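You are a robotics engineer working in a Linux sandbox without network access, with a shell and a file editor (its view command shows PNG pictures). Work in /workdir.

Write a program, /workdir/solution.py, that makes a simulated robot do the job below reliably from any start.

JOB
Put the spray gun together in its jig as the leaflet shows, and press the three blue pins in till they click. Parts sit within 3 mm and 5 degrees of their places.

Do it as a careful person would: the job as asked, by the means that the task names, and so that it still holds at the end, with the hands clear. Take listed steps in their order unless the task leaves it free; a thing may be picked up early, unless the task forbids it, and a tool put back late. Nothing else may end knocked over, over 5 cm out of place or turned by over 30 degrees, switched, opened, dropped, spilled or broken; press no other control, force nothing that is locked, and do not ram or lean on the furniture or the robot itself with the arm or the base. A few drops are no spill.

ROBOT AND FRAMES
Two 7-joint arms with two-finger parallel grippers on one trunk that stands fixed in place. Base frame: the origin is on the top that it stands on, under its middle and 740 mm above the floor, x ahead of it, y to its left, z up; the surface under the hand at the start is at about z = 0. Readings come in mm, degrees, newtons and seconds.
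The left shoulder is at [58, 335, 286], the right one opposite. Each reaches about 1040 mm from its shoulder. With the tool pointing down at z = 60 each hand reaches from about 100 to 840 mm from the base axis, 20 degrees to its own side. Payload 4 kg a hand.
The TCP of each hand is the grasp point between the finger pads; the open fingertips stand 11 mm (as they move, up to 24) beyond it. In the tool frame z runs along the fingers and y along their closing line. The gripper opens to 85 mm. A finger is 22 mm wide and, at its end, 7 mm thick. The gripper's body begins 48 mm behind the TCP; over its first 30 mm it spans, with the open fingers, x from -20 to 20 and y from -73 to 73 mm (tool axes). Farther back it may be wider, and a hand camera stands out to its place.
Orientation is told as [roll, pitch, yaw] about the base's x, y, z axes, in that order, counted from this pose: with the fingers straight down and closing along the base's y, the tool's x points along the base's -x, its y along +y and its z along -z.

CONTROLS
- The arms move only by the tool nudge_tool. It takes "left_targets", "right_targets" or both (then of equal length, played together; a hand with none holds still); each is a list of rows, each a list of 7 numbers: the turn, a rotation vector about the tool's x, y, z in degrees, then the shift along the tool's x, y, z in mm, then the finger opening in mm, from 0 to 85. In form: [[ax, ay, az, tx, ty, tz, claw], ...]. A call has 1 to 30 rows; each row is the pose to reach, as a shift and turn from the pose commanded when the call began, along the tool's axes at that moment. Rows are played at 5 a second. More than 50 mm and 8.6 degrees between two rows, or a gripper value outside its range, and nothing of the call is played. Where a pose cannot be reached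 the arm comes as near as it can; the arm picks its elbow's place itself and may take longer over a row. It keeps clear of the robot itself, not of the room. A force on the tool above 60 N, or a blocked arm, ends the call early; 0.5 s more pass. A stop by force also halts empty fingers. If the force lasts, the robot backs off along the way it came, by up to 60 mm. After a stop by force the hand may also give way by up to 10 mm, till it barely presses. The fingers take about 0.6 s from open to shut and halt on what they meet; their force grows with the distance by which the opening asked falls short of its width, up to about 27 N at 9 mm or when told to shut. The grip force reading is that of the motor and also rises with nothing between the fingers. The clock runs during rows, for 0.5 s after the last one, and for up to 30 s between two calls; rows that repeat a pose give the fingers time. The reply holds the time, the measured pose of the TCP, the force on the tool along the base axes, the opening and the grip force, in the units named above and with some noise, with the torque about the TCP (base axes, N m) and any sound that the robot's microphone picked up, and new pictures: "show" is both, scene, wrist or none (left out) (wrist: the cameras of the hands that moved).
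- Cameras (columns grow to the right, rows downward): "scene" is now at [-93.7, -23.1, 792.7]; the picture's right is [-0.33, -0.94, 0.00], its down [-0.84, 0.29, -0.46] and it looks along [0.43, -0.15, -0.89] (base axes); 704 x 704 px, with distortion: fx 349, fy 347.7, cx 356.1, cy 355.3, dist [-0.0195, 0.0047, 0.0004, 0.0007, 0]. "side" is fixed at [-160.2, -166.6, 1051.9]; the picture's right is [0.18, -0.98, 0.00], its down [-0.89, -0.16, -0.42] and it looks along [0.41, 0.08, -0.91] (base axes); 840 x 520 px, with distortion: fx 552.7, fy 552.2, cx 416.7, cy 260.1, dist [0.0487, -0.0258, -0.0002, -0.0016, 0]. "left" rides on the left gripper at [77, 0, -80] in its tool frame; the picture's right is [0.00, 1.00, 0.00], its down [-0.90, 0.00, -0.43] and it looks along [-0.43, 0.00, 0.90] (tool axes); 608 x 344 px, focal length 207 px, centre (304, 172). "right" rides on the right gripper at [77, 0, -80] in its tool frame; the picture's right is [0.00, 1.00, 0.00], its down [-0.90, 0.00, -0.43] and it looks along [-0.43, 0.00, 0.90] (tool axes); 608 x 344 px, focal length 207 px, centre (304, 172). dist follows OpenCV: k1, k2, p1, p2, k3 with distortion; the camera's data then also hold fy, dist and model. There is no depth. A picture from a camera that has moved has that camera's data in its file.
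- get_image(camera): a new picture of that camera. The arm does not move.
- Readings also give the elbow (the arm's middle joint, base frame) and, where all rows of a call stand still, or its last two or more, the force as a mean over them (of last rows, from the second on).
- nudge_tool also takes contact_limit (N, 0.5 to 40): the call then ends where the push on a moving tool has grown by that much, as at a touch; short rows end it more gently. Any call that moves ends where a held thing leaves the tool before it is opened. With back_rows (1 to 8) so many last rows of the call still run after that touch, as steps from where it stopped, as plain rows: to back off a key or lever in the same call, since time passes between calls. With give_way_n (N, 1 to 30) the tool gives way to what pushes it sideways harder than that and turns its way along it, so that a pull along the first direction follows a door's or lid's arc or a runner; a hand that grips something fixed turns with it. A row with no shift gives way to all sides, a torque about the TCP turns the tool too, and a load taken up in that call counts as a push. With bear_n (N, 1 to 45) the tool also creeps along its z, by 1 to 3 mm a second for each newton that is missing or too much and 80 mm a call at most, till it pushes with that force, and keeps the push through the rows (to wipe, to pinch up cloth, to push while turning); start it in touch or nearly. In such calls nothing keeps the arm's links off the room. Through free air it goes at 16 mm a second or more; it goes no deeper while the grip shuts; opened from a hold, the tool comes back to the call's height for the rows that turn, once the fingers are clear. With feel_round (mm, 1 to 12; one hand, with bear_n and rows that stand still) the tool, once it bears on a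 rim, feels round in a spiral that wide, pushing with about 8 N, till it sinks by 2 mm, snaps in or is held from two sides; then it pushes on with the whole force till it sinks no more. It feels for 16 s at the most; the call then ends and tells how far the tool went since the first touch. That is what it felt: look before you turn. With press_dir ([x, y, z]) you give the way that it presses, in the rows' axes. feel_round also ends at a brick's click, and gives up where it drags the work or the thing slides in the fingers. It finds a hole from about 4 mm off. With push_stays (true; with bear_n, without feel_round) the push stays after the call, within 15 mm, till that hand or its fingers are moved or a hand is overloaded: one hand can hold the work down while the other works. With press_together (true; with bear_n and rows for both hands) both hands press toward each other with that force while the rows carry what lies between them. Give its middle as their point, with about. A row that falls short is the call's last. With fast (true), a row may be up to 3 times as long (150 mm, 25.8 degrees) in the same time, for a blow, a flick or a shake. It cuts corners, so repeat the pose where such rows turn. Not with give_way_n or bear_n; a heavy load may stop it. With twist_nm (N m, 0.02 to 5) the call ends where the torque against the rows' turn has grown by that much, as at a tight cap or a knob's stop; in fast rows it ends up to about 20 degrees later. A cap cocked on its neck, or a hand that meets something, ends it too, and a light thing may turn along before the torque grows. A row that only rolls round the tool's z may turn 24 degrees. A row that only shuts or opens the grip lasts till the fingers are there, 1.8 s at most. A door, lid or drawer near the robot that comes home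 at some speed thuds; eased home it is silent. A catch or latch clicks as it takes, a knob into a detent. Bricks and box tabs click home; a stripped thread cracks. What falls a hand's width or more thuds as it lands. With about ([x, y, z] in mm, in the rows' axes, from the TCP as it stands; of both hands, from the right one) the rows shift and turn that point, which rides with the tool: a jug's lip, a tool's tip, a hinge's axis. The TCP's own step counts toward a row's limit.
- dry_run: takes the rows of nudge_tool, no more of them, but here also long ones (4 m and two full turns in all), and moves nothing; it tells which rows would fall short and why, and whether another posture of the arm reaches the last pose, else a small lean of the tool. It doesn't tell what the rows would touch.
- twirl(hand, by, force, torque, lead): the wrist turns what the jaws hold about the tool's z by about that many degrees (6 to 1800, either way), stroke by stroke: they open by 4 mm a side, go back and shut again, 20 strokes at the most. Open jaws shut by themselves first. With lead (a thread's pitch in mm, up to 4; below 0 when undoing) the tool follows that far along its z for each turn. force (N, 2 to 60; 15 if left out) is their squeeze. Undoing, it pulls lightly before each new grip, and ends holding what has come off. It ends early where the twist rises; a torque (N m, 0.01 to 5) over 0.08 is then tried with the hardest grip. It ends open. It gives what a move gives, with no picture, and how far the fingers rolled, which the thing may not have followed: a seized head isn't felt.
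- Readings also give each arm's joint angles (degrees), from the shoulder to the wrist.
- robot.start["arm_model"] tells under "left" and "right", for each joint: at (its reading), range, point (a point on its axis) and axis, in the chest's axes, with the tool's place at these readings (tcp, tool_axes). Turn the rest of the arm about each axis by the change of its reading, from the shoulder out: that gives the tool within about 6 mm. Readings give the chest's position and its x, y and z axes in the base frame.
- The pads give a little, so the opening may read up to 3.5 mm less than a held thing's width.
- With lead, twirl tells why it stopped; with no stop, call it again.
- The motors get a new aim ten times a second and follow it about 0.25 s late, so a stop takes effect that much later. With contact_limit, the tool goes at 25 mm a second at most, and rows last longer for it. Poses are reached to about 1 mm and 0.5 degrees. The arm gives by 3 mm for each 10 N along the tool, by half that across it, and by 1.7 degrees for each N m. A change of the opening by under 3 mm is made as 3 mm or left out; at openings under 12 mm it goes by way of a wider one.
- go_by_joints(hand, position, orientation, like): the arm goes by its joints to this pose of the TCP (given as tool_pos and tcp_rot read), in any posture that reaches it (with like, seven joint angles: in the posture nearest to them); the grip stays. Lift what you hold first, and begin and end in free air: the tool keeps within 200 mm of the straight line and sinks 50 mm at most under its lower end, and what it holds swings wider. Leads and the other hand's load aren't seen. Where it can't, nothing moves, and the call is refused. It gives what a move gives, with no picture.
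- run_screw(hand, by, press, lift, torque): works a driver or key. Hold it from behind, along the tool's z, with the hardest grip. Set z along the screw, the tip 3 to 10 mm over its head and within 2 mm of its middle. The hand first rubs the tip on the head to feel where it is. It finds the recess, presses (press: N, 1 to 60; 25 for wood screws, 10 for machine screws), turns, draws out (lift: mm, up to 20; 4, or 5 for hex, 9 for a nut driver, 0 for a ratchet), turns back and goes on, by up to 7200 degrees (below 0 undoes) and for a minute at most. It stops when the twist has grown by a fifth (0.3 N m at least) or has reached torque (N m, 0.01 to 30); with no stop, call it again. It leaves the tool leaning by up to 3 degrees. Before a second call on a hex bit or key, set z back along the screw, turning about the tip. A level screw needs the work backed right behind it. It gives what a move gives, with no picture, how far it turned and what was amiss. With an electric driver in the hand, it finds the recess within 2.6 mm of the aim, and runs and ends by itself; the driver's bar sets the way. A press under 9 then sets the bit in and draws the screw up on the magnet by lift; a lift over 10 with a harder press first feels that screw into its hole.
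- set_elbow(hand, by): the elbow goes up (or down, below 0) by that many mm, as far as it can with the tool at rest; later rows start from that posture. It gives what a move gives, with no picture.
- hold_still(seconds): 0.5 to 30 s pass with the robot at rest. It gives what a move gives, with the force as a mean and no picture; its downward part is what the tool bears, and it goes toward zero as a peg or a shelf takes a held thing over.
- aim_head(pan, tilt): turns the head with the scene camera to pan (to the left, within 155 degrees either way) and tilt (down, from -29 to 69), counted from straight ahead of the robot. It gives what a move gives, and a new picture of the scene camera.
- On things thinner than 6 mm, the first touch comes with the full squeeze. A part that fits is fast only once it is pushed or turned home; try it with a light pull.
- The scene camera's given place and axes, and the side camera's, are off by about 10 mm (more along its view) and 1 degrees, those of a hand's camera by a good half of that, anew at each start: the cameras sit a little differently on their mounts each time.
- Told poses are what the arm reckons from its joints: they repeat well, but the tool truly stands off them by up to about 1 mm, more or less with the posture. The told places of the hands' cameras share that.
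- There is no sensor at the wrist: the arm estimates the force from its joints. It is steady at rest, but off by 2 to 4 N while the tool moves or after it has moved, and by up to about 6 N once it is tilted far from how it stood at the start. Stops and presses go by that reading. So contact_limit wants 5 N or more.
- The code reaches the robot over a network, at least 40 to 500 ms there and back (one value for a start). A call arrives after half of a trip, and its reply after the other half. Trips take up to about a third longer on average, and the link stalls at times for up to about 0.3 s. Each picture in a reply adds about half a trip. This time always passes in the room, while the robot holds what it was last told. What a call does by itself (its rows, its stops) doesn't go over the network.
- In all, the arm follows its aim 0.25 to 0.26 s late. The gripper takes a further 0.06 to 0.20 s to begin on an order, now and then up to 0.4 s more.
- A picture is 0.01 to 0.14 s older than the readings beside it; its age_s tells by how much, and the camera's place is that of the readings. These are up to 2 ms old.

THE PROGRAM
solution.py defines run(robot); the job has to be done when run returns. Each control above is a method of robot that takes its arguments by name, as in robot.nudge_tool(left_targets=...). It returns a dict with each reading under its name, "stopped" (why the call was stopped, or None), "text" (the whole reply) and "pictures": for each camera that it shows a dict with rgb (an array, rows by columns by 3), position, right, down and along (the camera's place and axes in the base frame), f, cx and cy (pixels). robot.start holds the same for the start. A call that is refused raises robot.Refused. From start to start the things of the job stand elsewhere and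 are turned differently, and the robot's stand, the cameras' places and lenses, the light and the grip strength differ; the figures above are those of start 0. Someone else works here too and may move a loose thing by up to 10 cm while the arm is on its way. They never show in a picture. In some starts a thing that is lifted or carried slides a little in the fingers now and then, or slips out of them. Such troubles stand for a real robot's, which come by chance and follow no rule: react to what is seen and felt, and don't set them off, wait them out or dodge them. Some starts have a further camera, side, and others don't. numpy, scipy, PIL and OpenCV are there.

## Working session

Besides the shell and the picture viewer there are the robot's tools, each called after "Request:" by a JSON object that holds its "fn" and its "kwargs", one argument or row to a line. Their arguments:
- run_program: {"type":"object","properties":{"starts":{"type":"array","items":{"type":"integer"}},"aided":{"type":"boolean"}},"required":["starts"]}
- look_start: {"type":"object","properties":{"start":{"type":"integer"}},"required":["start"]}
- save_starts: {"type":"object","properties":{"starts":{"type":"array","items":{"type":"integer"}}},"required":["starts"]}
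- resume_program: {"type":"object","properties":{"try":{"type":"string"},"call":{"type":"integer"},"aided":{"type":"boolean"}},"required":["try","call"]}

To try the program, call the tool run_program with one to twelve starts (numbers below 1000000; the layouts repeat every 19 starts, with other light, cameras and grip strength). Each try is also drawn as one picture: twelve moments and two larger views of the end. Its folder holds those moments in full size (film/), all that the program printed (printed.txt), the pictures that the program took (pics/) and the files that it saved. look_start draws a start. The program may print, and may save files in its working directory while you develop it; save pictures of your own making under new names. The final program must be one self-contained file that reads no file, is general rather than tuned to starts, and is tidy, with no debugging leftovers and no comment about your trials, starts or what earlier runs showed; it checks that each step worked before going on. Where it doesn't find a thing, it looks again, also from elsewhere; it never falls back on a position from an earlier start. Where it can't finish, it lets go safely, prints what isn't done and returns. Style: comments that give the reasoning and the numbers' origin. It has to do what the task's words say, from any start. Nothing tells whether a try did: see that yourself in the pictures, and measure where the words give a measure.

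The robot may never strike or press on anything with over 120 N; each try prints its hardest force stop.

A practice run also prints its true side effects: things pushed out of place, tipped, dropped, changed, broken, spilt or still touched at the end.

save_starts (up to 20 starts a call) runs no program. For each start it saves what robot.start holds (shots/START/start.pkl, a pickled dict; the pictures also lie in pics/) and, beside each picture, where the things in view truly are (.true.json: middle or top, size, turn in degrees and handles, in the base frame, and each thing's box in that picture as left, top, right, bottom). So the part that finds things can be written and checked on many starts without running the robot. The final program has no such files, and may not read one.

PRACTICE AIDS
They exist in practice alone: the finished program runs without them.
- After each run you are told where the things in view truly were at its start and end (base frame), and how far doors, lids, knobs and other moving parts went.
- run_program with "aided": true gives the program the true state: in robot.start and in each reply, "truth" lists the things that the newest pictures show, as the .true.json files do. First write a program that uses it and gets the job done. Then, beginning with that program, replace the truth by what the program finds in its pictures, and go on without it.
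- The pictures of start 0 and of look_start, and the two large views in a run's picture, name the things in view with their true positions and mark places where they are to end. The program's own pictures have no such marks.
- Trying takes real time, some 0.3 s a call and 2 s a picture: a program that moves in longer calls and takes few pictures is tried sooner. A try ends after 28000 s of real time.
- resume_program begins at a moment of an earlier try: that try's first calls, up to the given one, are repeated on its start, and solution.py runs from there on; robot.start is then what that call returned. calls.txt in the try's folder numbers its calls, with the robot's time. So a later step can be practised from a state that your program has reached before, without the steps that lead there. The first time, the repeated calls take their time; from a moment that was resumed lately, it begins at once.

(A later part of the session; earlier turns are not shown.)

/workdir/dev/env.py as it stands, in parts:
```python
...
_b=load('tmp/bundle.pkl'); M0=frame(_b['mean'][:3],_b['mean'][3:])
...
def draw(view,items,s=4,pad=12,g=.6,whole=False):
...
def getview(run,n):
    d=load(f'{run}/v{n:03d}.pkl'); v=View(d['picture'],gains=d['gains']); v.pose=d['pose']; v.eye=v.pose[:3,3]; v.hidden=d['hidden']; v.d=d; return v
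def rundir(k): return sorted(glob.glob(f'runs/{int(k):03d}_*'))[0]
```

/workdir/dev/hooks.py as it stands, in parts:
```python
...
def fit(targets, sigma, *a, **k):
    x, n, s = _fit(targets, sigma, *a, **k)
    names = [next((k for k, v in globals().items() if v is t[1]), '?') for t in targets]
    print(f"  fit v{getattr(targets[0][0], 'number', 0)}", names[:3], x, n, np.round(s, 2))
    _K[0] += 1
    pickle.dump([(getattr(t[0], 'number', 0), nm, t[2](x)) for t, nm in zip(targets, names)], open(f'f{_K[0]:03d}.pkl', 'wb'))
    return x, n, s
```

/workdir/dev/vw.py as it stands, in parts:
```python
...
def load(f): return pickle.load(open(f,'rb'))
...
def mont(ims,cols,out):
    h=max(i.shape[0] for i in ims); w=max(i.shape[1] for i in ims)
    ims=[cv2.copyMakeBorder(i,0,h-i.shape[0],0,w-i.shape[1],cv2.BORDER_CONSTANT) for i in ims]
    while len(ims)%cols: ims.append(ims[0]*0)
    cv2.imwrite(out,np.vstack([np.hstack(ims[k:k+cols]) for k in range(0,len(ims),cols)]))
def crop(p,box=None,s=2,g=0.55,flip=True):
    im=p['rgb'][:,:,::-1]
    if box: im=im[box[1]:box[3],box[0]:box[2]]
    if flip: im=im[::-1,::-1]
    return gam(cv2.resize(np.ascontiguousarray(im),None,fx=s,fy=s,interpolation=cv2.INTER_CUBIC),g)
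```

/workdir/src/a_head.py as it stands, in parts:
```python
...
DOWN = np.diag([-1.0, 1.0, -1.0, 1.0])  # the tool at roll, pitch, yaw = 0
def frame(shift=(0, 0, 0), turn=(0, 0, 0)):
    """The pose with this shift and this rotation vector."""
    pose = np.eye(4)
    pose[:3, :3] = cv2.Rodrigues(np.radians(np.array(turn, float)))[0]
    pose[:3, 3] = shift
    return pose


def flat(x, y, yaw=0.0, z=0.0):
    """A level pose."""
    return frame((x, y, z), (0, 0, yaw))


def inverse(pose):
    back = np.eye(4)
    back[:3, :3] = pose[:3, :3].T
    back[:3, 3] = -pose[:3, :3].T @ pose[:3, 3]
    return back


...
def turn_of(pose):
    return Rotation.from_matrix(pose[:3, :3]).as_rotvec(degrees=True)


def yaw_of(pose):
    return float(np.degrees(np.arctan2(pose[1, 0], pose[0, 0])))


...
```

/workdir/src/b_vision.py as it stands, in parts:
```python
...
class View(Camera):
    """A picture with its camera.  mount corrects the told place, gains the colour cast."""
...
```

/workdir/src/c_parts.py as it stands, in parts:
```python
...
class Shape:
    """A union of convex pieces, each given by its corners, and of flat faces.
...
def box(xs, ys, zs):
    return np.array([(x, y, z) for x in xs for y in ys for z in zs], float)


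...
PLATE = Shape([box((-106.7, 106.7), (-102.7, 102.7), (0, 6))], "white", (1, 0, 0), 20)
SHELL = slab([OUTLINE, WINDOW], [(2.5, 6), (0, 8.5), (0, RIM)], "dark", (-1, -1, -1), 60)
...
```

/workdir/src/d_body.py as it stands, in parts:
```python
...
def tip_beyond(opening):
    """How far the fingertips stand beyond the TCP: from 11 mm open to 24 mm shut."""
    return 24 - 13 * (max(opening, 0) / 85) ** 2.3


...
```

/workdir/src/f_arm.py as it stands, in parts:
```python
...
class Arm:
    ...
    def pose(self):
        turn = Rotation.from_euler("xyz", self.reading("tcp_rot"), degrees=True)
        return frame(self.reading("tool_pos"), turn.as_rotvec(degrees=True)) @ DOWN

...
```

```bash
cd /workdir && cat src/g_grips.py src/h_station.py dev/env.py dev/hooks.py dev/x1.py dev/build.py dev/show.py
```

```text
# ----------------------------------------------------------------------------
# How each part is held, and where it goes.
# ----------------------------------------------------------------------------

Grip = collections.namedtuple("Grip", "pose width opening cost")
# edges: the shapes that are fitted.  lying: the height of the origin on the bench.
# grips leave the fingers room in the shell; with ferry grips the part can only be moved.
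Part = collections.namedtuple("Part", "name shape edges lying grips ferry")


def pinches(x, y, headings, low, width, leans=(0,), cost=0.0, room=7):
    """Grips with the fingertips' middle at (x, y) and their lowest corner at z = low.

    The camera is toward the heading; the fingers come down with room mm to spare each side.
    """
    back = frame((0, 0, -tip_beyond(width)))
    return [Grip(tool_pose((x, y, low + 11 * abs(np.sin(np.radians(lean)))), heading, lean) @ back,
                 width, width + 2 * room, cost + abs(lean) / 8)
            for heading in headings for lean in leans]


def pin_pinch(lean):
    """A pin held by its head from behind, so that a quarter turn about the pads stands it up.

    Only the pads' lower corners take the head, to leave as much shaft free as can be.
    """
    across = 11 * np.cos(np.radians(lean))
    corner = 7.0 - 4.5 / np.tan(np.radians(lean))
    return pinches(corner + across, 0, [0], -4.5, 11.5, [lean])[0]._replace(cost=abs(60 - lean) / 4)


WIDE = (0, 15, -15, 30, -30)
CATCH_PART = Part("safety catch", CATCH, [CATCH], 0,
                  pinches(-3.55, 20.2, [-80], 10.5, 9, (0, 10, -10), room=5),
                  pinches(-3.7, 21, [-80, 100], 5, 9, WIDE, room=5))
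TRIGGER_PART = Part("trigger", TRIGGER, [TRIGGER], 0,
                    pinches(-3.2, -30, [84], 4, 12, (0, 15, -15), room=6)
                    + pinches(-3.5, -50, [92.3], 4, 12, (0, 15, -15), 2, room=6),
                    [grip for x, y, heading in ((-2.7, -25, 84), (-3.5, -52, 92.3), (-2.6, -70, 92.3),
                                                (-0.3, -96, 97.4))
                     for grip in pinches(x, y, [heading, heading + 180], 4, 12, WIDE,
                                         abs(y + 52) / 20, room=5)])
SPRING_PART = Part("spring", SPRING, [SPRING], 5.5,
                   pinches(0, 0, [0, 180], -2.3, 11), [])
VALVE_PART = Part("valve", VALVE, [BRASS, PIPES], 9.5,
                  pinches(5.1, -44.5, [99.8], -4, 12),
                  pinches(5.1, -44.5, [99.8, -80.2], -7, 12, WIDE))
COVER_PART = Part("cover", COVER, [COVER, LABEL], 0,
                  pinches(53.6, 7.5, [101.8], 2.5, 44.2, (0, 12, -12), room=6),
                  pinches(53.6, 7.5, [101.8, -78.2], 2, 44.2, WIDE)
                  + pinches(-5, 59.3, [0, 180], 2, 62, WIDE, 1))
PIN_PART = Part("pin", PIN, [PIN], 6, [pin_pinch(lean) for lean in (60, 52)],
                pinches(4.5, 0, [0, 180], -4, 11.5, (0,))
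                + [grip for heading in (0, 180) for lean in (15, -15, 30, -30) for grip in
                   pinches(4.5 + np.sign(lean) * np.cos(np.radians(heading)) * 7, 0, [heading], -4.5,
                           11.5, [lean])])

# Places in the jig's frame.  A spring is the same end for end, a pin however it is turned.
CATCH_PLACE = flat(*CATCH_POST, 0, FLOOR)
TRIGGER_PLACE = flat(*TRIGGER_POST, 0, FLOOR)
SPRING_PLACES = [flat(-21, 55, yaw, FLOOR + 5.5) for yaw in (0, 180)]
VALVE_PLACE = flat(38, 67.2, 0, RIM)
COVER_PLACE = flat(0, 0, 0, RIM)


def pin_places(hole):
    """A pin upright with its tip level with the cover's top."""
    return [flat(*hole, yaw, TOP + 26.8) @ frame(turn=(0, 90, 0)) for yaw in range(0, 360, 20)]


# ----------------------------------------------------------------------------
# The workplace: looking, and what is known of it.
# ----------------------------------------------------------------------------

JIG = Shape([box((-107, 107), (-103, 103), (0, TOP))])


class Station:
    """The robot, the last reply from it, and what its cameras have shown."""

    def __init__(self, robot):
        self.robot, self.reply = robot, robot.start
        self.gains = {name: colour_gains(robot.start["pictures"][name])
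                      for name in ("scene", "left", "right")}
        self.arms = [Arm(self, "right"), Arm(self, "left")]
        self.bench = Bench()
        self.scene_mount = np.eye(4)
        self.jig = None  # the pose of the gun's frame
        self.slabs = {}  # shape: (pose, height) of the wide low things that are known
        self.fitted = []  # (shape, pose in the jig's frame) of what is in the shell
        self.overviews = []  # pictures of much of the bench, the newest first
        self.heights = None
        self.parked = set()

    def call(self, control, **arguments):
        try:
            self.reply = {**self.reply, **getattr(self.robot, control)(**arguments)}
        except self.robot.Refused as why:
            raise Mishap(f"{control} was refused: {why}") from None
        return self.reply

    def room(self, arm=None):
        """The obstacles; for an arm that is about to move, with the other arm among them."""
        if self.heights is None:
            slabs = [(shape, *rest) for shape, rest in self.slabs.items()]
            self.heights = self.bench.heights(self.jig, slabs + [(JIG, self.jig, TOP)])
        balls = [STAND + [0, 0, 0, 6]] + [
            other.chain.column if arm in (None, other) else other.chain.body(other.joints)
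            for other in self.arms]
        return Room(self.heights, np.vstack(balls))

    def take_in(self, view, **how):
        self.bench.take_in(view, **how)
        self.heights = None

    def view(self, arm=None):
        """A new picture from the arm's camera or else the head's, with the robot masked."""
        name = arm.side if arm else "scene"
        picture = self.call("get_image", camera=name)["pictures"][name]
        mount = self.scene_mount if not arm else np.eye(4) if arm.mount is None else arm.mount
        view = View(picture, mount, self.gains[name])
        balls = np.vstack([STAND] + [other.chain.body(other.joints)[:None if other is not arm else 20]
                                     for other in self.arms])
        view.hidden = view.mask(balls_shape(balls + [0, 0, 0, 5]), np.eye(4))
        if arm:
            view.hidden |= cv2.dilate(view.mask(fingers(arm.gap), arm.pose), np.ones((5, 5)))
        return view

    def survey(self):
        """Find the jig with the head's camera, and map the bench."""
        best = 0.0
        for pan, tilt in ((0, 60), (-40, 55), (40, 55), (0, 35)):
            self.call("aim_head", pan=pan, tilt=tilt)
            view = self.view()
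            self.take_in(view)
            self.overviews.insert(0, view)
            for score, pose in search(view, SHELL, np.eye(4), "white")[:1]:
                if score > best:
                    best, self.jig = score, pose
            if best > 0.5:
                break
        if best < 0.4:
            raise Mishap("the jig isn't to be seen")
        self.see_shell(view, 10, 4)

    def see_shell(self, view, spread=1.5, turn=0.5, hidden=0):
        """Correct the jig's pose by the outline of the shell; tells how well that fitted."""
        jig, hidden = self.jig, view.hidden | hidden
        for shape, pose in self.fitted:
            if shape is not COVER:
                hidden |= cv2.dilate(view.mask(shape, jig @ pose), np.ones((9, 9)))
        x, (count,), (share,) = fit([(view, SHELL, lambda x: jig @ flat(*x), hidden)],
                                    (spread, spread, turn))
        if count > 40 and share > 0.5:
            self.jig = jig @ flat(*x)
        return share * (count > 40)

    def park(self, arm):
        """Put the hand high up on its own side, as far out as the room allows."""
        room, outward = self.room(arm), np.sign(arm.chain.shoulder[1])
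        options = []
        for bearing, turn in itertools.product(range(-20, 80, 10), (180, 90, -90)):
            spot = carry(flat(*arm.chain.shoulder[:2], outward * bearing), (330, 0, 340))
            pose = tool_pose(spot, outward * bearing + turn)
            options.append((arm.cost(pose, room, arm.skin()) - bearing / 25
                            + apart(pose, arm.pose)[1] / 200, pose))
        arm.travel(min(options, key=lambda option: option[0])[1])
        self.parked.add(arm)

    def use(self, arm):
        """Clear the other arm away, and see that this one's camera is measured."""
        for other in self.arms:
            if other is not arm and other not in self.parked:
                self.park(other)
        self.parked.discard(arm)
        if arm.mount is None:
            self.calibrate(arm)

    def lookout(self, arm, spot, distance, room, unlike=()):
        """The (cost, pose) from which the arm best looks at the spot, unlike some earlier poses."""
        options = []
        for yaw, lean, far in itertools.product(range(0, 360, 30), range(-20, 60, 15), (1, 1.35)):
            pose = tool_pose((0, 0, 0), yaw, lean)
            lens = pose @ LENS
            sight = spot - np.outer(np.linspace(70, far * distance, 12), lens[:3, 2])
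            pose = shifted(pose, sight[-1] - lens[:3, 3])
            alike = sum(max(100 - apart(pose, other)[1], 0) / 12 for other in unlike)
            cost = (abs(lean - 25) / 12 + 5 * (far - 1) + apart(pose, arm.pose)[1] / 120 + alike
                    + 2 * room.rub(sight))
            options.append((cost, pose))
        best = (np.inf, None)
        for cost, pose in sorted(options, key=lambda option: option[0]):
            if cost > best[0]:
                break
            cost += arm.cost(pose, room, hand_points(85))
            if cost < best[0]:
                best = (cost, pose)
        return best

    def look(self, arm, spot, distance, unlike=()):
        """A picture of the spot from about this distance, with the fingers out of the way."""
        _, pose = self.lookout(arm, spot, distance, self.room(arm), unlike)
        if pose is None:
            raise Mishap("the hand can't get to look there")
        arm.travel(pose)
        if arm.opening < 85:
            arm.set_fingers(85)
        return self.view(arm)

    def calibrate(self, arm):
        """Measure how the hand's camera sits on its mount, from four looks at the jig.

        Only one mount makes the jig stand still while the hand turns and tilts over it.
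        """
        poses, views = [], []
        for distance in (260, 200, 190, 220):
            views.append(self.look(arm, self.jig[:3, 3], distance, poses))
            poses.append(arm.pose)
            if len(views) == 1:
                finds = search(views[0], SHELL, np.eye(4), "white", self.jig[:3, 3], 60)
                if finds and finds[0][0] > 0.4 and not self.fitted:
                    self.jig = finds[0][1]
                    self.see_shell(views[0], 5, 4)
        jig = self.jig

        def place(view, slip):
            # The shell has about 1 mm of play on the plate; the bench's height is open too.
            return lambda x: (view.pose @ inverse(view.pose @ frame(x[:3], x[3:6]))
                              @ jig @ flat(*x[6:10]) @ flat(*(slip * x[10:])))

        x, counts, shares = fit([(view, shape, place(view, shape is PLATE), view.hidden)
                                 for view in views for shape in (SHELL, PLATE)],
                                [6] * 3 + [0.7] * 3 + [8, 8, 1.5, 1] + [1, 1, 0.5],
                                (12, 9, 6, 4, 2.5, 2, 2))
        if np.average(shares, weights=counts) < 0.5:
            raise Mishap("the camera can't be measured against the jig")
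        arm.mount = frame(x[:3], x[3:6])
        self.jig = jig @ flat(*x[6:9])
        self.level = x[9]
import sys,glob,json,time; sys.path.insert(0,'dev')
from vw import *
for _f in sorted(glob.glob('src/*.py')): exec(compile(open(_f).read(),_f,'exec'))
np.set_printoptions(suppress=True,linewidth=220,precision=2)
_b=load('tmp/bundle.pkl'); M0=frame(_b['mean'][:3],_b['mean'][3:])
D3='runs/003_start0/';D5='runs/005_start0/'
def draw(view,items,s=4,pad=12,g=.6,whole=False):
    pts=[view.project(carry(p,outline(view,sh,p,1.5)[0])) for sh,p in items]; A=np.vstack(pts)
    if not len(A): return np.zeros((10,10,3),np.uint8)
    lo=np.maximum(A.min(0)-pad,0).astype(int); hi=np.minimum(A.max(0)+pad,view.size).astype(int)
    if whole: lo,hi=np.array([0,0]),view.size
    im=gam(cv2.resize(np.uint8(np.clip(view.rgb[lo[1]:hi[1],lo[0]:hi[0],::-1],0,255)),None,fx=s,fy=s,interpolation=cv2.INTER_CUBIC),g)
    for P,c in zip(pts,[(255,0,255),(0,255,255),(255,255,0),(0,255,0),(0,0,255)]*3):
        for u in (P-lo+.5)*s-.5: cv2.circle(im,(int(round(u[0])),int(round(u[1]))),1 if s>3.5 else 0,c,-1)
    return im
def true_pose(t):
    n=t['name']; c=t['centre']; P=flat(c[0],c[1],t['yaw'])
    off={'safety catch':(7.4,-12.7,0,0),'trigger':(1.2,52,0,0),'gun valve':(60.4,84.7,0,9.5),'push pin':(-13.4,0,0,6),'trigger spring':(0,0,0,25.5)}.get(n,(0,0,0,0))
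    return P@flat(*off)
NAMES={'safety catch':CATCH,'trigger':TRIGGER,'gun valve':VALVE,'push pin':PIN,'gun cover':COVER,'gun shell':SHELL,'parts block':BLOCK}
def getview(run,n):
    d=load(f'{run}/v{n:03d}.pkl'); v=View(d['picture'],gains=d['gains']); v.pose=d['pose']; v.eye=v.pose[:3,3]; v.hidden=d['hidden']; v.d=d; return v
def rundir(k): return sorted(glob.glob(f'runs/{int(k):03d}_*'))[0]


# ---- development hooks ----
import pickle, time as _time
np.set_printoptions(suppress=True, linewidth=220, precision=2)
_N = [0]; _S = []
def P(pose): return f"({pose[0,3]:.1f},{pose[1,3]:.1f},{pose[2,3]:.1f}|{heading_and_lean(pose)[0]:.1f},{heading_and_lean(pose)[1][:2].round(1)})"
def PP(pose): return f"({pose[0,3]:.2f},{pose[1,3]:.2f},{pose[2,3]:.2f}|{turn_of(pose).round(1)})"
_call = Station.call
def _logged(self, control, **a):
    if not _S: _S.append(self)
    try: r = _call(self, control, **a)
    except Mishap as e: print('   REFUSED', control, a, e); raise
    _N[0] += 1
    side = a.get('hand') or next((k[:-8] for k in a if k.endswith('_targets')), None)
    if side:
        arm = next(x for x in self.arms if x.side == side)
        extra = f" like-dev {np.abs(arm.joints - a['like']).max():.0f} q{arm.joints.round().astype(int).tolist()}" if 'like' in a else f" F{arm.reading('force').round(1).tolist()}"
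        snd = [l for l in r['text'].split('\n') if 'sound' in l.lower() or 'heard' in l.lower()]
        print(f"  #{_N[0]} {r['time_s']:.0f}s {side[0]} {control[:5]} {P(arm.pose)} gap {arm.gap:.1f}/{arm.reading('grasp_force'):.0f}{extra}", r['stopped'] or '', *snd)
    return r
Station.call = _logged
_view = Station.view
def _viewed(self, arm=None):
    v = _view(self, arm); v.number = _N[0]
    name = arm.side if arm else 'scene'
    pickle.dump(dict(picture=self.reply['pictures'][name], pose=v.pose, gains=self.gains[name], hidden=v.hidden, tool=arm.pose if arm else None, gap=arm.gap if arm else None, load=arm.load[1] if arm and arm.load else None, jig=self.jig, mount=arm.mount if arm else None), open(f'v{_N[0]:03d}.pkl', 'wb'))
    return v
Station.view = _viewed
_fit = fit; _K = [0]
def fit(targets, sigma, *a, **k):
    x, n, s = _fit(targets, sigma, *a, **k)
    names = [next((k for k, v in globals().items() if v is t[1]), '?') for t in targets]
    print(f"  fit v{getattr(targets[0][0], 'number', 0)}", names[:3], x, n, np.round(s, 2))
    _K[0] += 1
    pickle.dump([(getattr(t[0], 'number', 0), nm, t[2](x)) for t, nm in zip(targets, names)], open(f'f{_K[0]:03d}.pkl', 'wb'))
    return x, n, s

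def run(robot):
    st = Station(robot); t=_time.time()
    st.survey(); print('jig', PP(st.jig))
    r,l = st.arms
    st.use(r); print('mount', PP(r.mount), 'jig', PP(st.jig), st.level)
    # settle test
    g = tool_pose(carry(st.jig,(0,20,80)), yaw_of(st.jig)+90)
    r.travel(g); v=st.view(r); print('err',PP(inverse(g)@r.pose)); st.see_shell(v); print('jig', PP(st.jig))
    for d in ((0,0,0),(.5,0,0),(.5,.5,0),(0,0,-.5),(3,-3,0),(0,0,-25),(0,0,0)):
        h=shifted(g,d); r.nudge(h); e=PP(inverse(h)@r.pose); st.call('hold_still',seconds=0.5); print('err',e,PP(inverse(h)@r.pose))
    print(st.reply['text'])
    st.use(l); print('mount', PP(l.mount), 'jig', PP(st.jig), st.level)
    print('real', _time.time()-t)
import glob,sys
parts=[open(f).read() for f in sorted(glob.glob('/workdir/src/*.py'))]
parts+=[open(f).read() for f in sys.argv[1:]]
open('/workdir/solution.py','w').write(''.join(parts)); compile(''.join(parts),'solution.py','exec')
# show.py RUN  vN[:scale] ... : pictures with the last fit of each shape drawn in; "c" suffix crops
exec(open('dev/env.py').read())
run=rundir(sys.argv[1]); fits=[load(f) for f in sorted(glob.glob(run+'/f[0-9]*.pkl'))]; ims=[]
for a in sys.argv[2:]:
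    c=a.endswith('c'); a=a.rstrip('c'); n,s=(a.split(':')+['1.5'])[:2]; n=int(n); v=getview(run,n); items={}
    for F in fits:
        for k,name,pose in F:
            if k==n and name in globals() and not(c and name in('SHELL','PLATE')): items[name]=(globals()[name],pose)
    if items: im=draw(v,list(items.values()),float(s),pad=25,whole=not c)
    else: im=gam(cv2.resize(np.uint8(np.clip(v.rgb[...,::-1],0,255)),None,fx=float(s),fy=float(s),interpolation=cv2.INTER_CUBIC),.6)
    if not c:
        cs,_=cv2.findContours(cv2.resize(v.hidden,im.shape[1::-1],interpolation=cv2.INTER_NEAREST),cv2.RETR_LIST,cv2.CHAIN_APPROX_SIMPLE); cv2.drawContours(im,cs,-1,(0,140,255),1)
    if v.d['tool'] is not None: im=np.ascontiguousarray(im[::-1,::-1])
    cv2.putText(im,str(n),(4,16),0,.6,(0,0,255),2); ims.append(im)
mont(ims,max(1,min(len(ims),1900//max(i.shape[1] for i in ims))),'tmp/a.png')
```

View /workdir/start0/pics/000_scene.png

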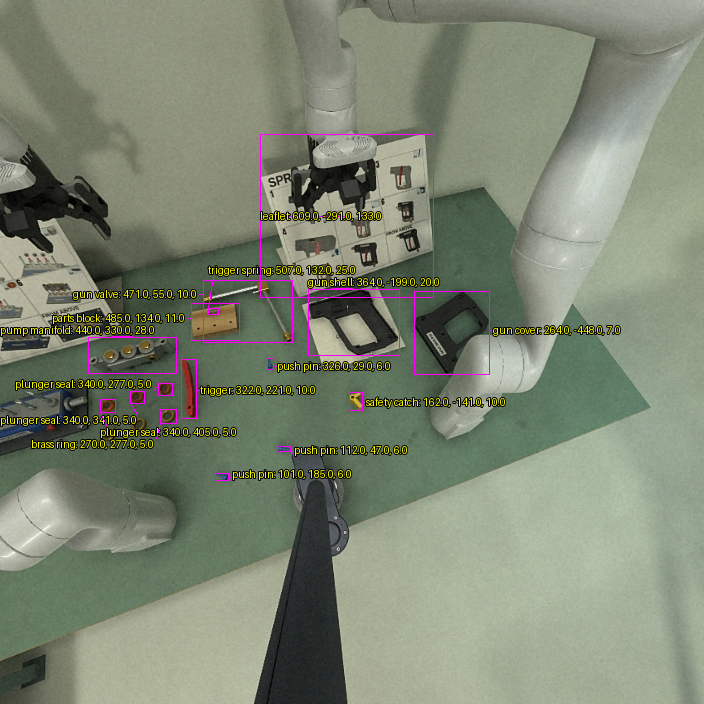

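```bash
cd /workdir && ls -lat tmp | head -30; ls runs/002_start0 runs/003_start0 runs/005_start0 runs/006_start0; cat dev/vw.py; cat runs/006_start0/printed.txt | head -90
```

```text
total 4584
-rw-r--r-- 1 agent agent  880500 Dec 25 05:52 a.png
-rw-r--r-- 1 agent agent 1861787 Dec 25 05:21 b.png
drwxr-xr-x 9 agent agent    4096 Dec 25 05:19 ..
-rw-r--r-- 1 agent agent    3649 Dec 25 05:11 bundle.pkl
drwxr-xr-x 2 agent agent    4096 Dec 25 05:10 .
-rw-r--r-- 1 agent agent     224 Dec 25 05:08 cal0.npy
-rw-r--r-- 1 agent agent  143468 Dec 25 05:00 m3.jpg
-rw-r--r-- 1 agent agent  573493 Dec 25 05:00 m2.jpg
-rw-r--r-- 1 agent agent  589608 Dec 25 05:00 m1.jpg
-rw-r--r-- 1 agent agent  614766 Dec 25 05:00 m0.jpg
runs/002_start0:
calls.txt
film
film.png
leaf_00.pkl
leaf_01.pkl
leaf_02.pkl
leaf_10.pkl
leaf_11.pkl
leaf_12.pkl
leaf_20.pkl
leaf_21.pkl
leaf_22.pkl
leaf_all.pkl
pics
printed.txt
shell_a.pkl
solution.py

runs/003_start0:
calls.txt
catch_00.pkl
catch_01.pkl
catch_02.pkl
catch_03.pkl
cover_00.pkl
cover_01.pkl
cover_02.pkl
cover_03.pkl
cover_04.pkl
film
film.png
fing_0.pkl
fing_10.pkl
fing_20.pkl
fing_40.pkl
fing_60.pkl
fing_85.pkl
pics
pin_00.pkl
pin_01.pkl
pin_02.pkl
printed.txt
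sh0_00.pkl
sh0_01.pkl
sh1_00.pkl
sh1_01.pkl
sh2_00.pkl
sh2_01.pkl
sh3_00.pkl
sh3_01.pkl
sh4_00.pkl
sh4_01.pkl
sh5_00.pkl
sh5_01.pkl
sh6_00.pkl
sh6_01.pkl
shell_00.pkl
shell_01.pkl
shell_02.pkl
shell_03.pkl
shell_04.pkl
shell_05.pkl
shell_06.pkl
shell_07.pkl
shell_08.pkl
solution.py
spring_00.pkl
spring_01.pkl
spring_02.pkl
spring_03.pkl
spring_04.pkl
trig_00.pkl
trig_01.pkl
trig_02.pkl
trig_03.pkl
valve_00.pkl
valve_01.pkl
valve_02.pkl

runs/005_start0:
calls.txt
film
film.png
lshell_00.pkl
lshell_01.pkl
lshell_02.pkl
pics
pin_00.pkl
pin_01.pkl
pin_02.pkl
pin_03.pkl
pin_04.pkl
pin_05.pkl
pin_06.pkl
printed.txt
scene_0.pkl
scene_1.pkl
scene_2.pkl
scene_3.pkl
side.pkl
solution.py
spring_00.pkl
spring_01.pkl
spring_02.pkl
spring_03.pkl
spring_04.pkl
stand_0.pkl
stand_1.pkl
trig_00.pkl
trig_01.pkl
trig_02.pkl
trig_03.pkl
trig_04.pkl
trighub_00.pkl
trighub_01.pkl
trighub_02.pkl
trighub_03.pkl
valve_00.pkl
valve_01.pkl
valve_02.pkl
valve_03.pkl
vblock_00.pkl
vblock_01.pkl
vblock_02.pkl
vin_00.pkl
vin_01.pkl
vout_00.pkl
vout_01.pkl

runs/006_start0:
calls.txt
f001.pkl
f002.pkl
f003.pkl
f004.pkl
f005.pkl
f006.pkl
film
film.png
pics
printed.txt
solution.py
v002.pkl
v005.pkl
v007.pkl
v009.pkl
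v011.pkl
v014.pkl
v033.pkl
v036.pkl
v038.pkl
v040.pkl
import pickle,cv2,numpy as np,sys,glob
def load(f): return pickle.load(open(f,'rb'))
def gam(im,g=0.55): return (255*(im/255.)**g).astype(np.uint8)
def mont(ims,cols,out):
    h=max(i.shape[0] for i in ims); w=max(i.shape[1] for i in ims)
    ims=[cv2.copyMakeBorder(i,0,h-i.shape[0],0,w-i.shape[1],cv2.BORDER_CONSTANT) for i in ims]
    while len(ims)%cols: ims.append(ims[0]*0)
    cv2.imwrite(out,np.vstack([np.hstack(ims[k:k+cols]) for k in range(0,len(ims),cols)]))
def crop(p,box=None,s=2,g=0.55,flip=True):
    im=p['rgb'][:,:,::-1]
    if box: im=im[box[1]:box[3],box[0]:box[2]]
    if flip: im=im[::-1,::-1]
    return gam(cv2.resize(np.ascontiguousarray(im),None,fx=s,fy=s,interpolation=cv2.INTER_CUBIC),g)
  fit v2 ['SHELL'] [ 1.04 -5.4   5.54] [146] [0.94]
jig (366.11,-176.29,0.00|[ -0.   -0.  -90.5])
  #3 18s l go_by (172.4,640.0,340.1|-19.8,[ 0.1 -0.2]) gap 85.1/0 like-dev 8 q[-136, 18, -85, 96, 18, 82, -111] 
  #4 20s r go_by (395.9,-193.4,154.8|-30.0,[ 0.1 25.1]) gap 85.1/0 like-dev 1 q[-14, 37, -35, 99, 1, 67, 131] 
  fit v5 ['SHELL'] [ 2.66 -3.03  6.53] [333] [0.62]
  #6 24s r go_by (364.5,-163.4,95.1|90.1,[-0.  24.9]) gap 85.1/0 like-dev 3 q[2, 68, -80, 108, 64, 99, 165] 
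  #8 34s r go_by (376.2,-190.8,90.7|209.9,[-0.1 -5.2]) gap 85.1/0 like-dev 1 q[10, 30, -19, 117, 15, 41, -9] 
  #10 40s r go_by (364.5,-231.1,114.7|-89.8,[-0.  25.1]) gap 85.1/0 like-dev 3 q[-47, 36, -57, 129, 9, 28, 78] 
  fit v5 ['SHELL', 'PLATE', 'SHELL'] [ 1.37  1.57  5.99 -0.21 -0.17  0.87 -0.19  0.59 -1.13 -1.8   0.06  0.28  0.06] [334, 248, 431, 304, 443, 323, 370, 270] [0.95 1.   0.93 0.97 0.72 0.86 0.94 0.99]
mount (1.37,1.57,5.99|[-0.2 -0.2  0.9]) jig (365.56,-197.54,0.00|[ -0.   -0.  -90.6]) -1.798702466869241
  #12 44s r go_by (375.1,-214.7,97.3|224.6,[-0.1 12.5]) gap 85.1/0 like-dev 1 q[13, 20, -1, 135, -22, 16, 52] 
  #13 47s r go_by (385.7,-197.8,79.9|179.3,[-0.1  0.1]) gap 85.1/0 like-dev 3 q[58, 34, 51, 124, -42, 41, 21] 
err (0.14,0.05,0.10|[0.1 0.1 0.1])
  fit v14 ['SHELL'] [-0.37  3.22  0.1 ] [446] [0.51]
jig (368.78,-197.20,0.00|[ -0.   -0.  -90.5])
  #15 48s r nudge (385.7,-197.8,80.0|179.3,[-0.1  0.1]) gap 85.1/0 F[-0.6, 0.7, -2.8] 
err (0.14,0.05,0.00|[0.1 0.1 0.1]) (0.14,0.05,0.00|[0.1 0.1 0.1])
  #17 50s r nudge (385.7,-197.9,80.0|179.6,[ 0.2 -0.2]) gap 85.1/0 F[-0.3, 1.6, -2.3] 
err (-0.36,0.15,0.00|[-0.2 -0.2 -0.2]) (-0.36,0.15,-0.10|[-0.2 -0.2 -0.2])
  #19 52s r nudge (386.4,-196.6,80.2|179.6,[ 0.2 -0.2]) gap 85.1/0 F[0.1, 0.7, -1.6] 
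err (0.33,-0.65,-0.20|[-0.2 -0.2 -0.2]) (0.34,-0.55,-0.20|[-0.2 -0.2 -0.2])
  #21 54s r nudge (385.6,-197.8,79.0|179.1,[-0.3  0.3]) gap 85.1/0 F[0.4, -0.4, -2.3] 
err (0.04,0.05,0.50|[0.3 0.3 0.3]) (0.04,-0.05,0.50|[0.3 0.3 0.3])
  #23 57s r nudge (388.8,-201.2,79.9|179.7,[ 0.2 -0.2]) gap 85.1/0 F[-0.1, 0.0, -1.8] 
err (0.25,0.45,0.10|[-0.2 -0.2 -0.3]) (0.15,0.45,0.10|[-0.2 -0.2 -0.3])
  #25 59s r nudge (385.2,-198.1,55.1|179.3,[-0.2  0.2]) gap 85.1/0 F[-1.1, 0.6, -0.9] 
err (-0.36,0.35,-0.10|[0.2 0.2 0.1]) (-0.26,0.25,-0.30|[0.2 0.2 0.1])
  #27 61s r nudge (385.5,-196.8,79.8|179.4,[ 0.1 -0.1]) gap 85.1/0 F[-0.9, -0.9, -4.5] 
err (-0.07,-0.95,0.20|[-0.1 -0.1 -0. ]) (0.03,-0.75,0.30|[-0.1 -0.1 -0. ])
time_s: 62.1
left_tool_pos: [172.6, 640.0, 340.0]
left_tcp_rot: [0.1, -0.2, -19.8]
left_force: [-1.4, -1.0, -0.1]
left_mean force: [-1.43, -0.91, -0.05]
left_ft_torque: [-0.05, -0.26, -0.2]
left_finger_gap: 85.1
left_grasp_force: 0.1
left_joint angles: [-136.2, 18.0, -84.9, 96.1, 17.9, 82.4, -110.9]
left_elbow: [-37.1, 408.0, 688.0]
right_tool_pos: [385.6, -197.0, 79.7]
right_tcp_rot: [0.1, -0.1, 179.4]
right_force: [-0.9, -1.0, -4.5]
right_mean force: [-0.9, -0.95, -4.47]
right_ft_torque: [-0.06, -0.05, -0.07]
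right_finger_gap: 85.1
right_grasp_force: 0.1
right_joint angles: [57.9, 34.5, 50.2, 123.5, -41.5, 40.9, 20.0]
right_elbow: [195.1, -129.1, 629.9]
chest position: [-0.1, -0.1, 285.8]
chest axes: [[1.0, 0.0, 0.0], [0.0, 1.0, 0.0], [0.0, 0.0, 1.0]]
head pan, tilt: [0.0, 60.0]
  #29 67s r go_by (192.1,-600.0,316.5|198.1,[0.4 0. ]) gap 85.1/0 like-dev 8 q[24, 17, 110, 107, -16, 79, 107] 
  #30 69s r go_by (172.7,-640.3,340.1|200.1,[ 0.  -0.1]) gap 85.1/0 like-dev 7 q[8, 14, 96, 99, -14, 82, 111] 
  #31 73s l go_by (295.1,171.8,233.0|177.8,[-0.  14.4]) gap 85.1/0 like-dev 8 q[-58, 13, -111, 127, 30, 52, -69] 
  #32 81s l go_by (385.7,-168.1,155.1|60.4,[ 0.2 25.1]) gap 85.1/0 like-dev 1 q[28, 46, -29, 79, -4, 51, 74] 
  fit v33 ['SHELL'] [ 0.22 -0.81  5.69] [340] [0.41]
  #34 86s l go_by (356.0,-185.0,120.9|128.8,[ 0.1 25.3]) gap 85.1/0 like-dev 1 q[73, 36, 16, 101, -14, 20, 2] 
  #35 90s l go_by (333.7,-198.0,94.5|179.7,[-0.1 24.8]) gap 85.1/0 like-dev 1 q[96, 51, 39, 84, -9, 44, -65] 
  #37 96s l go_by (367.5,-209.0,91.0|-89.9,[ 0.2 10.1]) gap 85.1/0 like-dev 1 q[67, 61, 12, 47, -6, 82, -149] 
  #39 110s l go_by (370.8,-198.0,120.2|-0.1,[ 0.3 10. ]) gap 85.1/0 like-dev 2 q[50, 56, -14, 53, 3, 77, 121] 
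  fit v33 ['SHELL', 'PLATE', 'SHELL'] [ 4.1  -5.71 -7.56 -0.42  0.16 -0.01 -0.08 -4.6   6.33  0.47  0.16  0.09  0.12] [333, 254, 400, 281, 395, 301, 364, 261] [0.95 0.99 0.91 0.97 0.92 0.97 0.92 0.94]
mount (4.10,-5.71,-7.56|[-0.4  0.2 -0. ]) jig (362.99,-197.25,0.00|[  0.    0.  -89.7]) 0.4740443787243209
real 122.65523338317871
```

```bash
cd /workdir && python3 -c "
exec(open('dev/env.py').read())
ims=[]
for n in ['00','01','02','10','11','12','20','21','22']:
    d=load(f'runs/002_start0/leaf_{n}.pkl')
    if n=='00': print(type(d), d.keys() if hasattr(d,'keys') else '')
    p=d if 'rgb' in d else d.get('picture') or d['pictures']['right']
    ims.append(crop(p,(130,20,480,330),1.8,.8,flip=False))
mont(ims,3,'tmp/a.png')
"
```

```text
<class 'dict'> dict_keys(['position', 'right', 'down', 'along', 'f', 'cx', 'cy', 'age_s', 'rgb', 'truth', 'state'])
```

View /workdir/tmp/a.png

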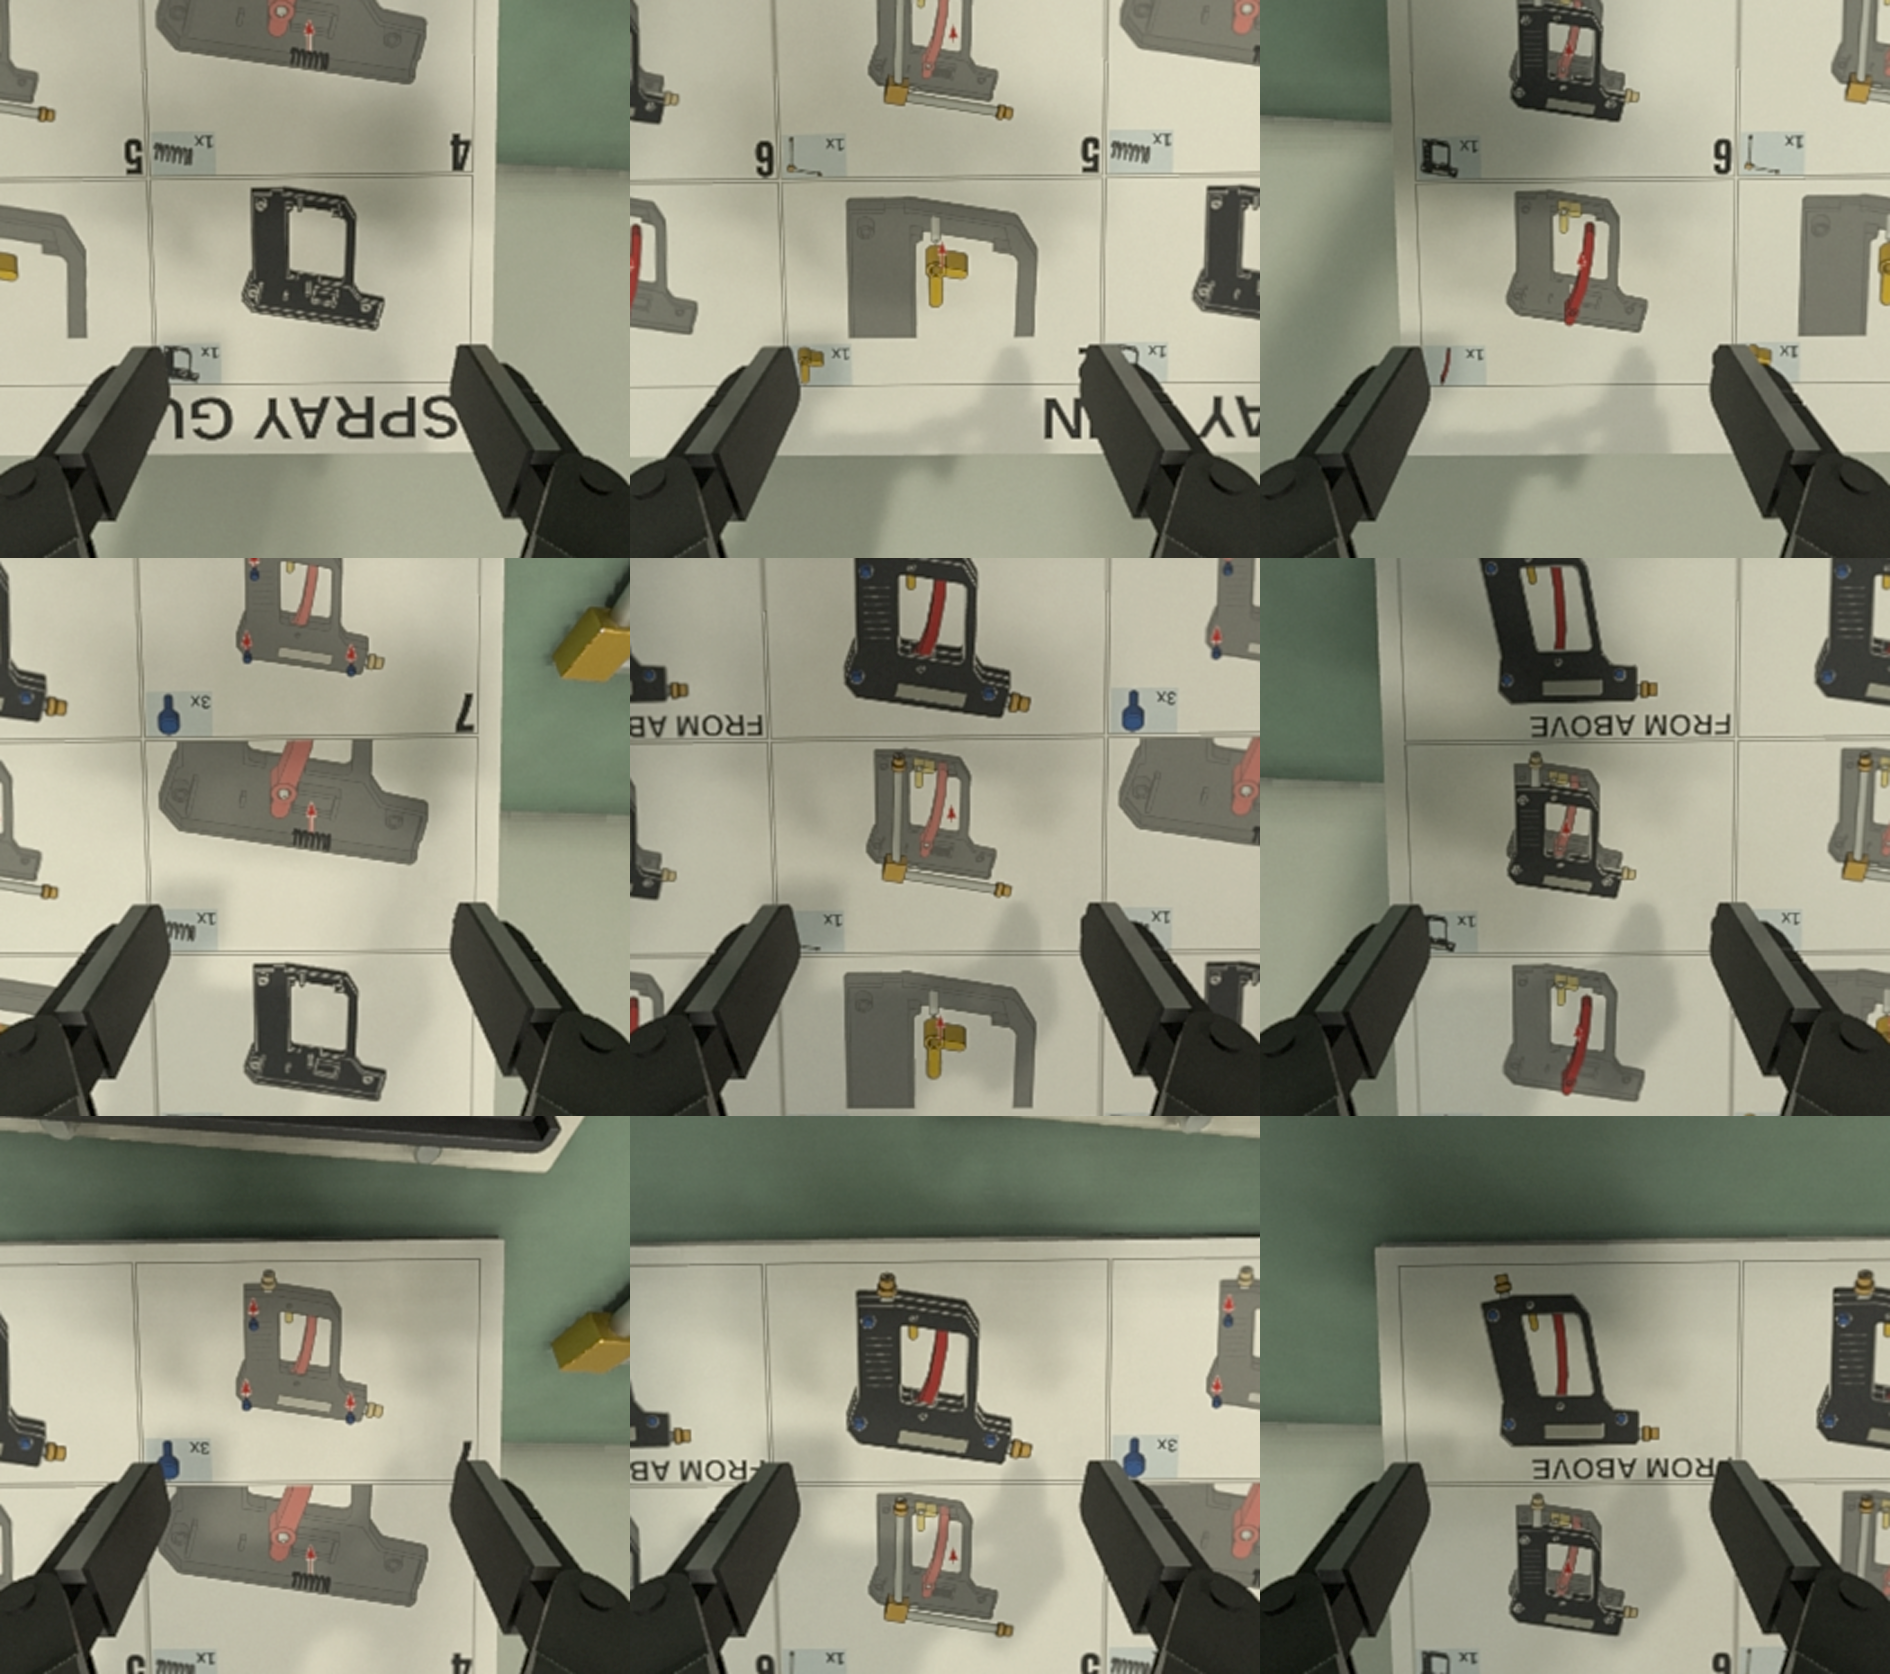

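```bash
cd /workdir && cat > dev/t_cal.py <<'EOF'
exec(open('dev/env.py').read())
print('M0',_b['mean'])
run=rundir(6)
st=load('shots/0/start.pkl')
def toolpose(r,side):
    return frame(r[side+'_tool_pos'],Rotation.from_euler('xyz',r[side+'_tcp_rot'],degrees=True).as_rotvec(degrees=True))@DOWN
# nominal mount from many starts
A=[]
for n in range(19):
    s=load(f'shots/{n}/start.pkl')
    for side in('left','right'):
        v=View(s['pictures'][side]); m=inverse(toolpose(s,side))@v.pose
        A.append(np.r_[m[:3,3],turn_of(m@frame(turn=(0,0,-90))), v.f[0], v.centre])
A=np.array(A); print(A.mean(0),A.std(0)); print(A[:6])
EOF
python3 dev/t_cal.py
```

```text
M0 [ 0.96  1.55  4.25 -0.31 -0.05  0.31]
[ 77.17  -0.   -80.11   0.02 -25.49  -0.   206.8  303.5  171.5 ] [1.02 0.95 0.26 0.08 0.06 0.06 0.   0.   0.  ]
[[ 78.4    0.3  -79.8    0.03 -25.49  -0.02 206.8  303.5  171.5 ]
 [ 75.8    0.05 -80.3    0.05 -25.49  -0.08 206.8  303.5  171.5 ]
 [ 78.5    0.03 -80.2   -0.04 -25.53  -0.04 206.8  303.5  171.5 ]
 [ 75.76   0.57 -80.33   0.   -25.48  -0.05 206.8  303.5  171.5 ]
 [ 80.57  -1.36 -78.84   0.01 -25.46   0.01 206.8  303.5  171.5 ]
 [ 76.5    0.8  -80.2   -0.08 -25.44  -0.03 206.8  303.5  171.5 ]]
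```

```bash
cd /workdir && cat > dev/t_cal.py <<'EOF'
exec(open('dev/env.py').read())
run=rundir(6)
LENS=frame((77,0,-80),(0,-25.5,0))@flat(0,0,90)
def pads(opening):
    half,tip=opening/2,tip_beyond(opening)
    return Shape([box((-11,11),s*(half+np.array([0,7])),(tip-37.5,tip)) for s in(1,-1)],None,(-1,-1,-1),40)
def cal(views,jig,sv=(.4,.08),lv=.3):
    def place(k,slip):
        v=views[k]
        return lambda x:(v.pose@inverse(v.pose@frame(x[:3],x[3:6])@frame(x[13+6*k:16+6*k],x[16+6*k:19+6*k]))@jig@flat(*x[6:10])@flat(*(slip*x[10:13])))
    T=[(v,sh,place(k,sh is PLATE),v.hidden) for k,v in enumerate(views) for sh in(SHELL,PLATE)]
    t=time.time()
    x,n,s=fit(T,[6]*3+[.7]*3+[8,8,1.5,lv]+[1,1,.5]+([sv[0]]*3+[sv[1]]*3)*len(views),(12,9,6,4,2.5,2,2))
    print('mount',x[:6],'jig',(jig@flat(*x[6:10]))[:3,3],yaw_of(jig@flat(*x[6:10])),np.round(s,2),round(time.time()-t,1))
    print(x[13:].reshape(-1,6))
    return x,[(t[0],t[1],t[2](x)) for t in T]
for ns in((5,7,9,11),(33,36,38,40)):
    views=[getview(run,n) for n in ns]
    for v in views: v.pose=v.d['tool']@LENS; v.eye=v.pose[:3,3]
    for sv in((.01,.01),(.4,.08)):
        x,res=cal(views,flat(364,-198,-90),sv)
    ims=[]
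    for k,v in enumerate(views):
        mount=frame(x[:3],x[3:6])
        items=[(sh,p) for vv,sh,p in res if vv is v]+[(pads(85),v.pose@inverse(v.pose@mount)@v.d['tool'])]
        ims.append(draw(v,items,1.55,whole=True)[::-1,::-1])
    mont(ims,2,f'tmp/{"a" if ns[0]==5 else "b"}.png')
EOF
python3 dev/t_cal.py
```

```text
mount [ 1.69  1.97  4.83 -0.16 -0.2   0.96] jig [ 364.65 -197.38   -0.91] -90.66920285106403 [0.94 1.   0.93 0.97 0.73 0.86 0.94 0.99] 0.5
[[ 0.   -0.   -0.    0.02  0.01 -0.  ]
 [-0.    0.   -0.   -0.   -0.01 -0.  ]
 [ 0.    0.   -0.   -0.01  0.01 -0.  ]
 [-0.    0.    0.   -0.01 -0.01  0.  ]]
mount [ 1.36  1.64  3.93 -0.26 -0.09  0.42] jig [ 365.08 -197.37   -0.04] -90.12801388630159 [0.95 1.   0.93 0.97 0.74 0.86 0.96 0.99] 0.5
[[ 0.1  -0.28 -0.11  0.   -0.   -0.07]
 [-0.29  0.14 -0.37  0.03 -0.07  0.  ]
 [ 0.31  0.15  0.08 -0.03  0.04  0.03]
 [-0.11 -0.    0.42  0.    0.04  0.04]]
mount [ 5.02 -5.71 -7.07 -0.41 -0.07  0.61] jig [ 364.83 -197.61    0.02] -90.32928975643804 [0.95 0.99 0.91 0.97 0.93 0.97 0.93 0.94] 0.6
[[-0.   -0.   -0.    0.   -0.01 -0.  ]
 [ 0.    0.   -0.   -0.01  0.01 -0.  ]
 [-0.   -0.    0.    0.01 -0.01  0.  ]
 [ 0.    0.    0.   -0.01  0.01 -0.  ]]
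mount [ 4.57 -5.53 -7.11 -0.36  0.03  0.24] jig [ 364.76 -197.56   -0.01] -89.94095589613681 [0.95 0.99 0.91 0.97 0.93 0.97 0.93 0.93] 0.6
[[-0.1  -0.08 -0.16 -0.02  0.   -0.01]
 [ 0.12  0.13 -0.17 -0.   -0.01 -0.03]
 [-0.08 -0.23  0.24 -0.02 -0.02  0.06]
 [ 0.08  0.16  0.06  0.04  0.03 -0.02]]
```

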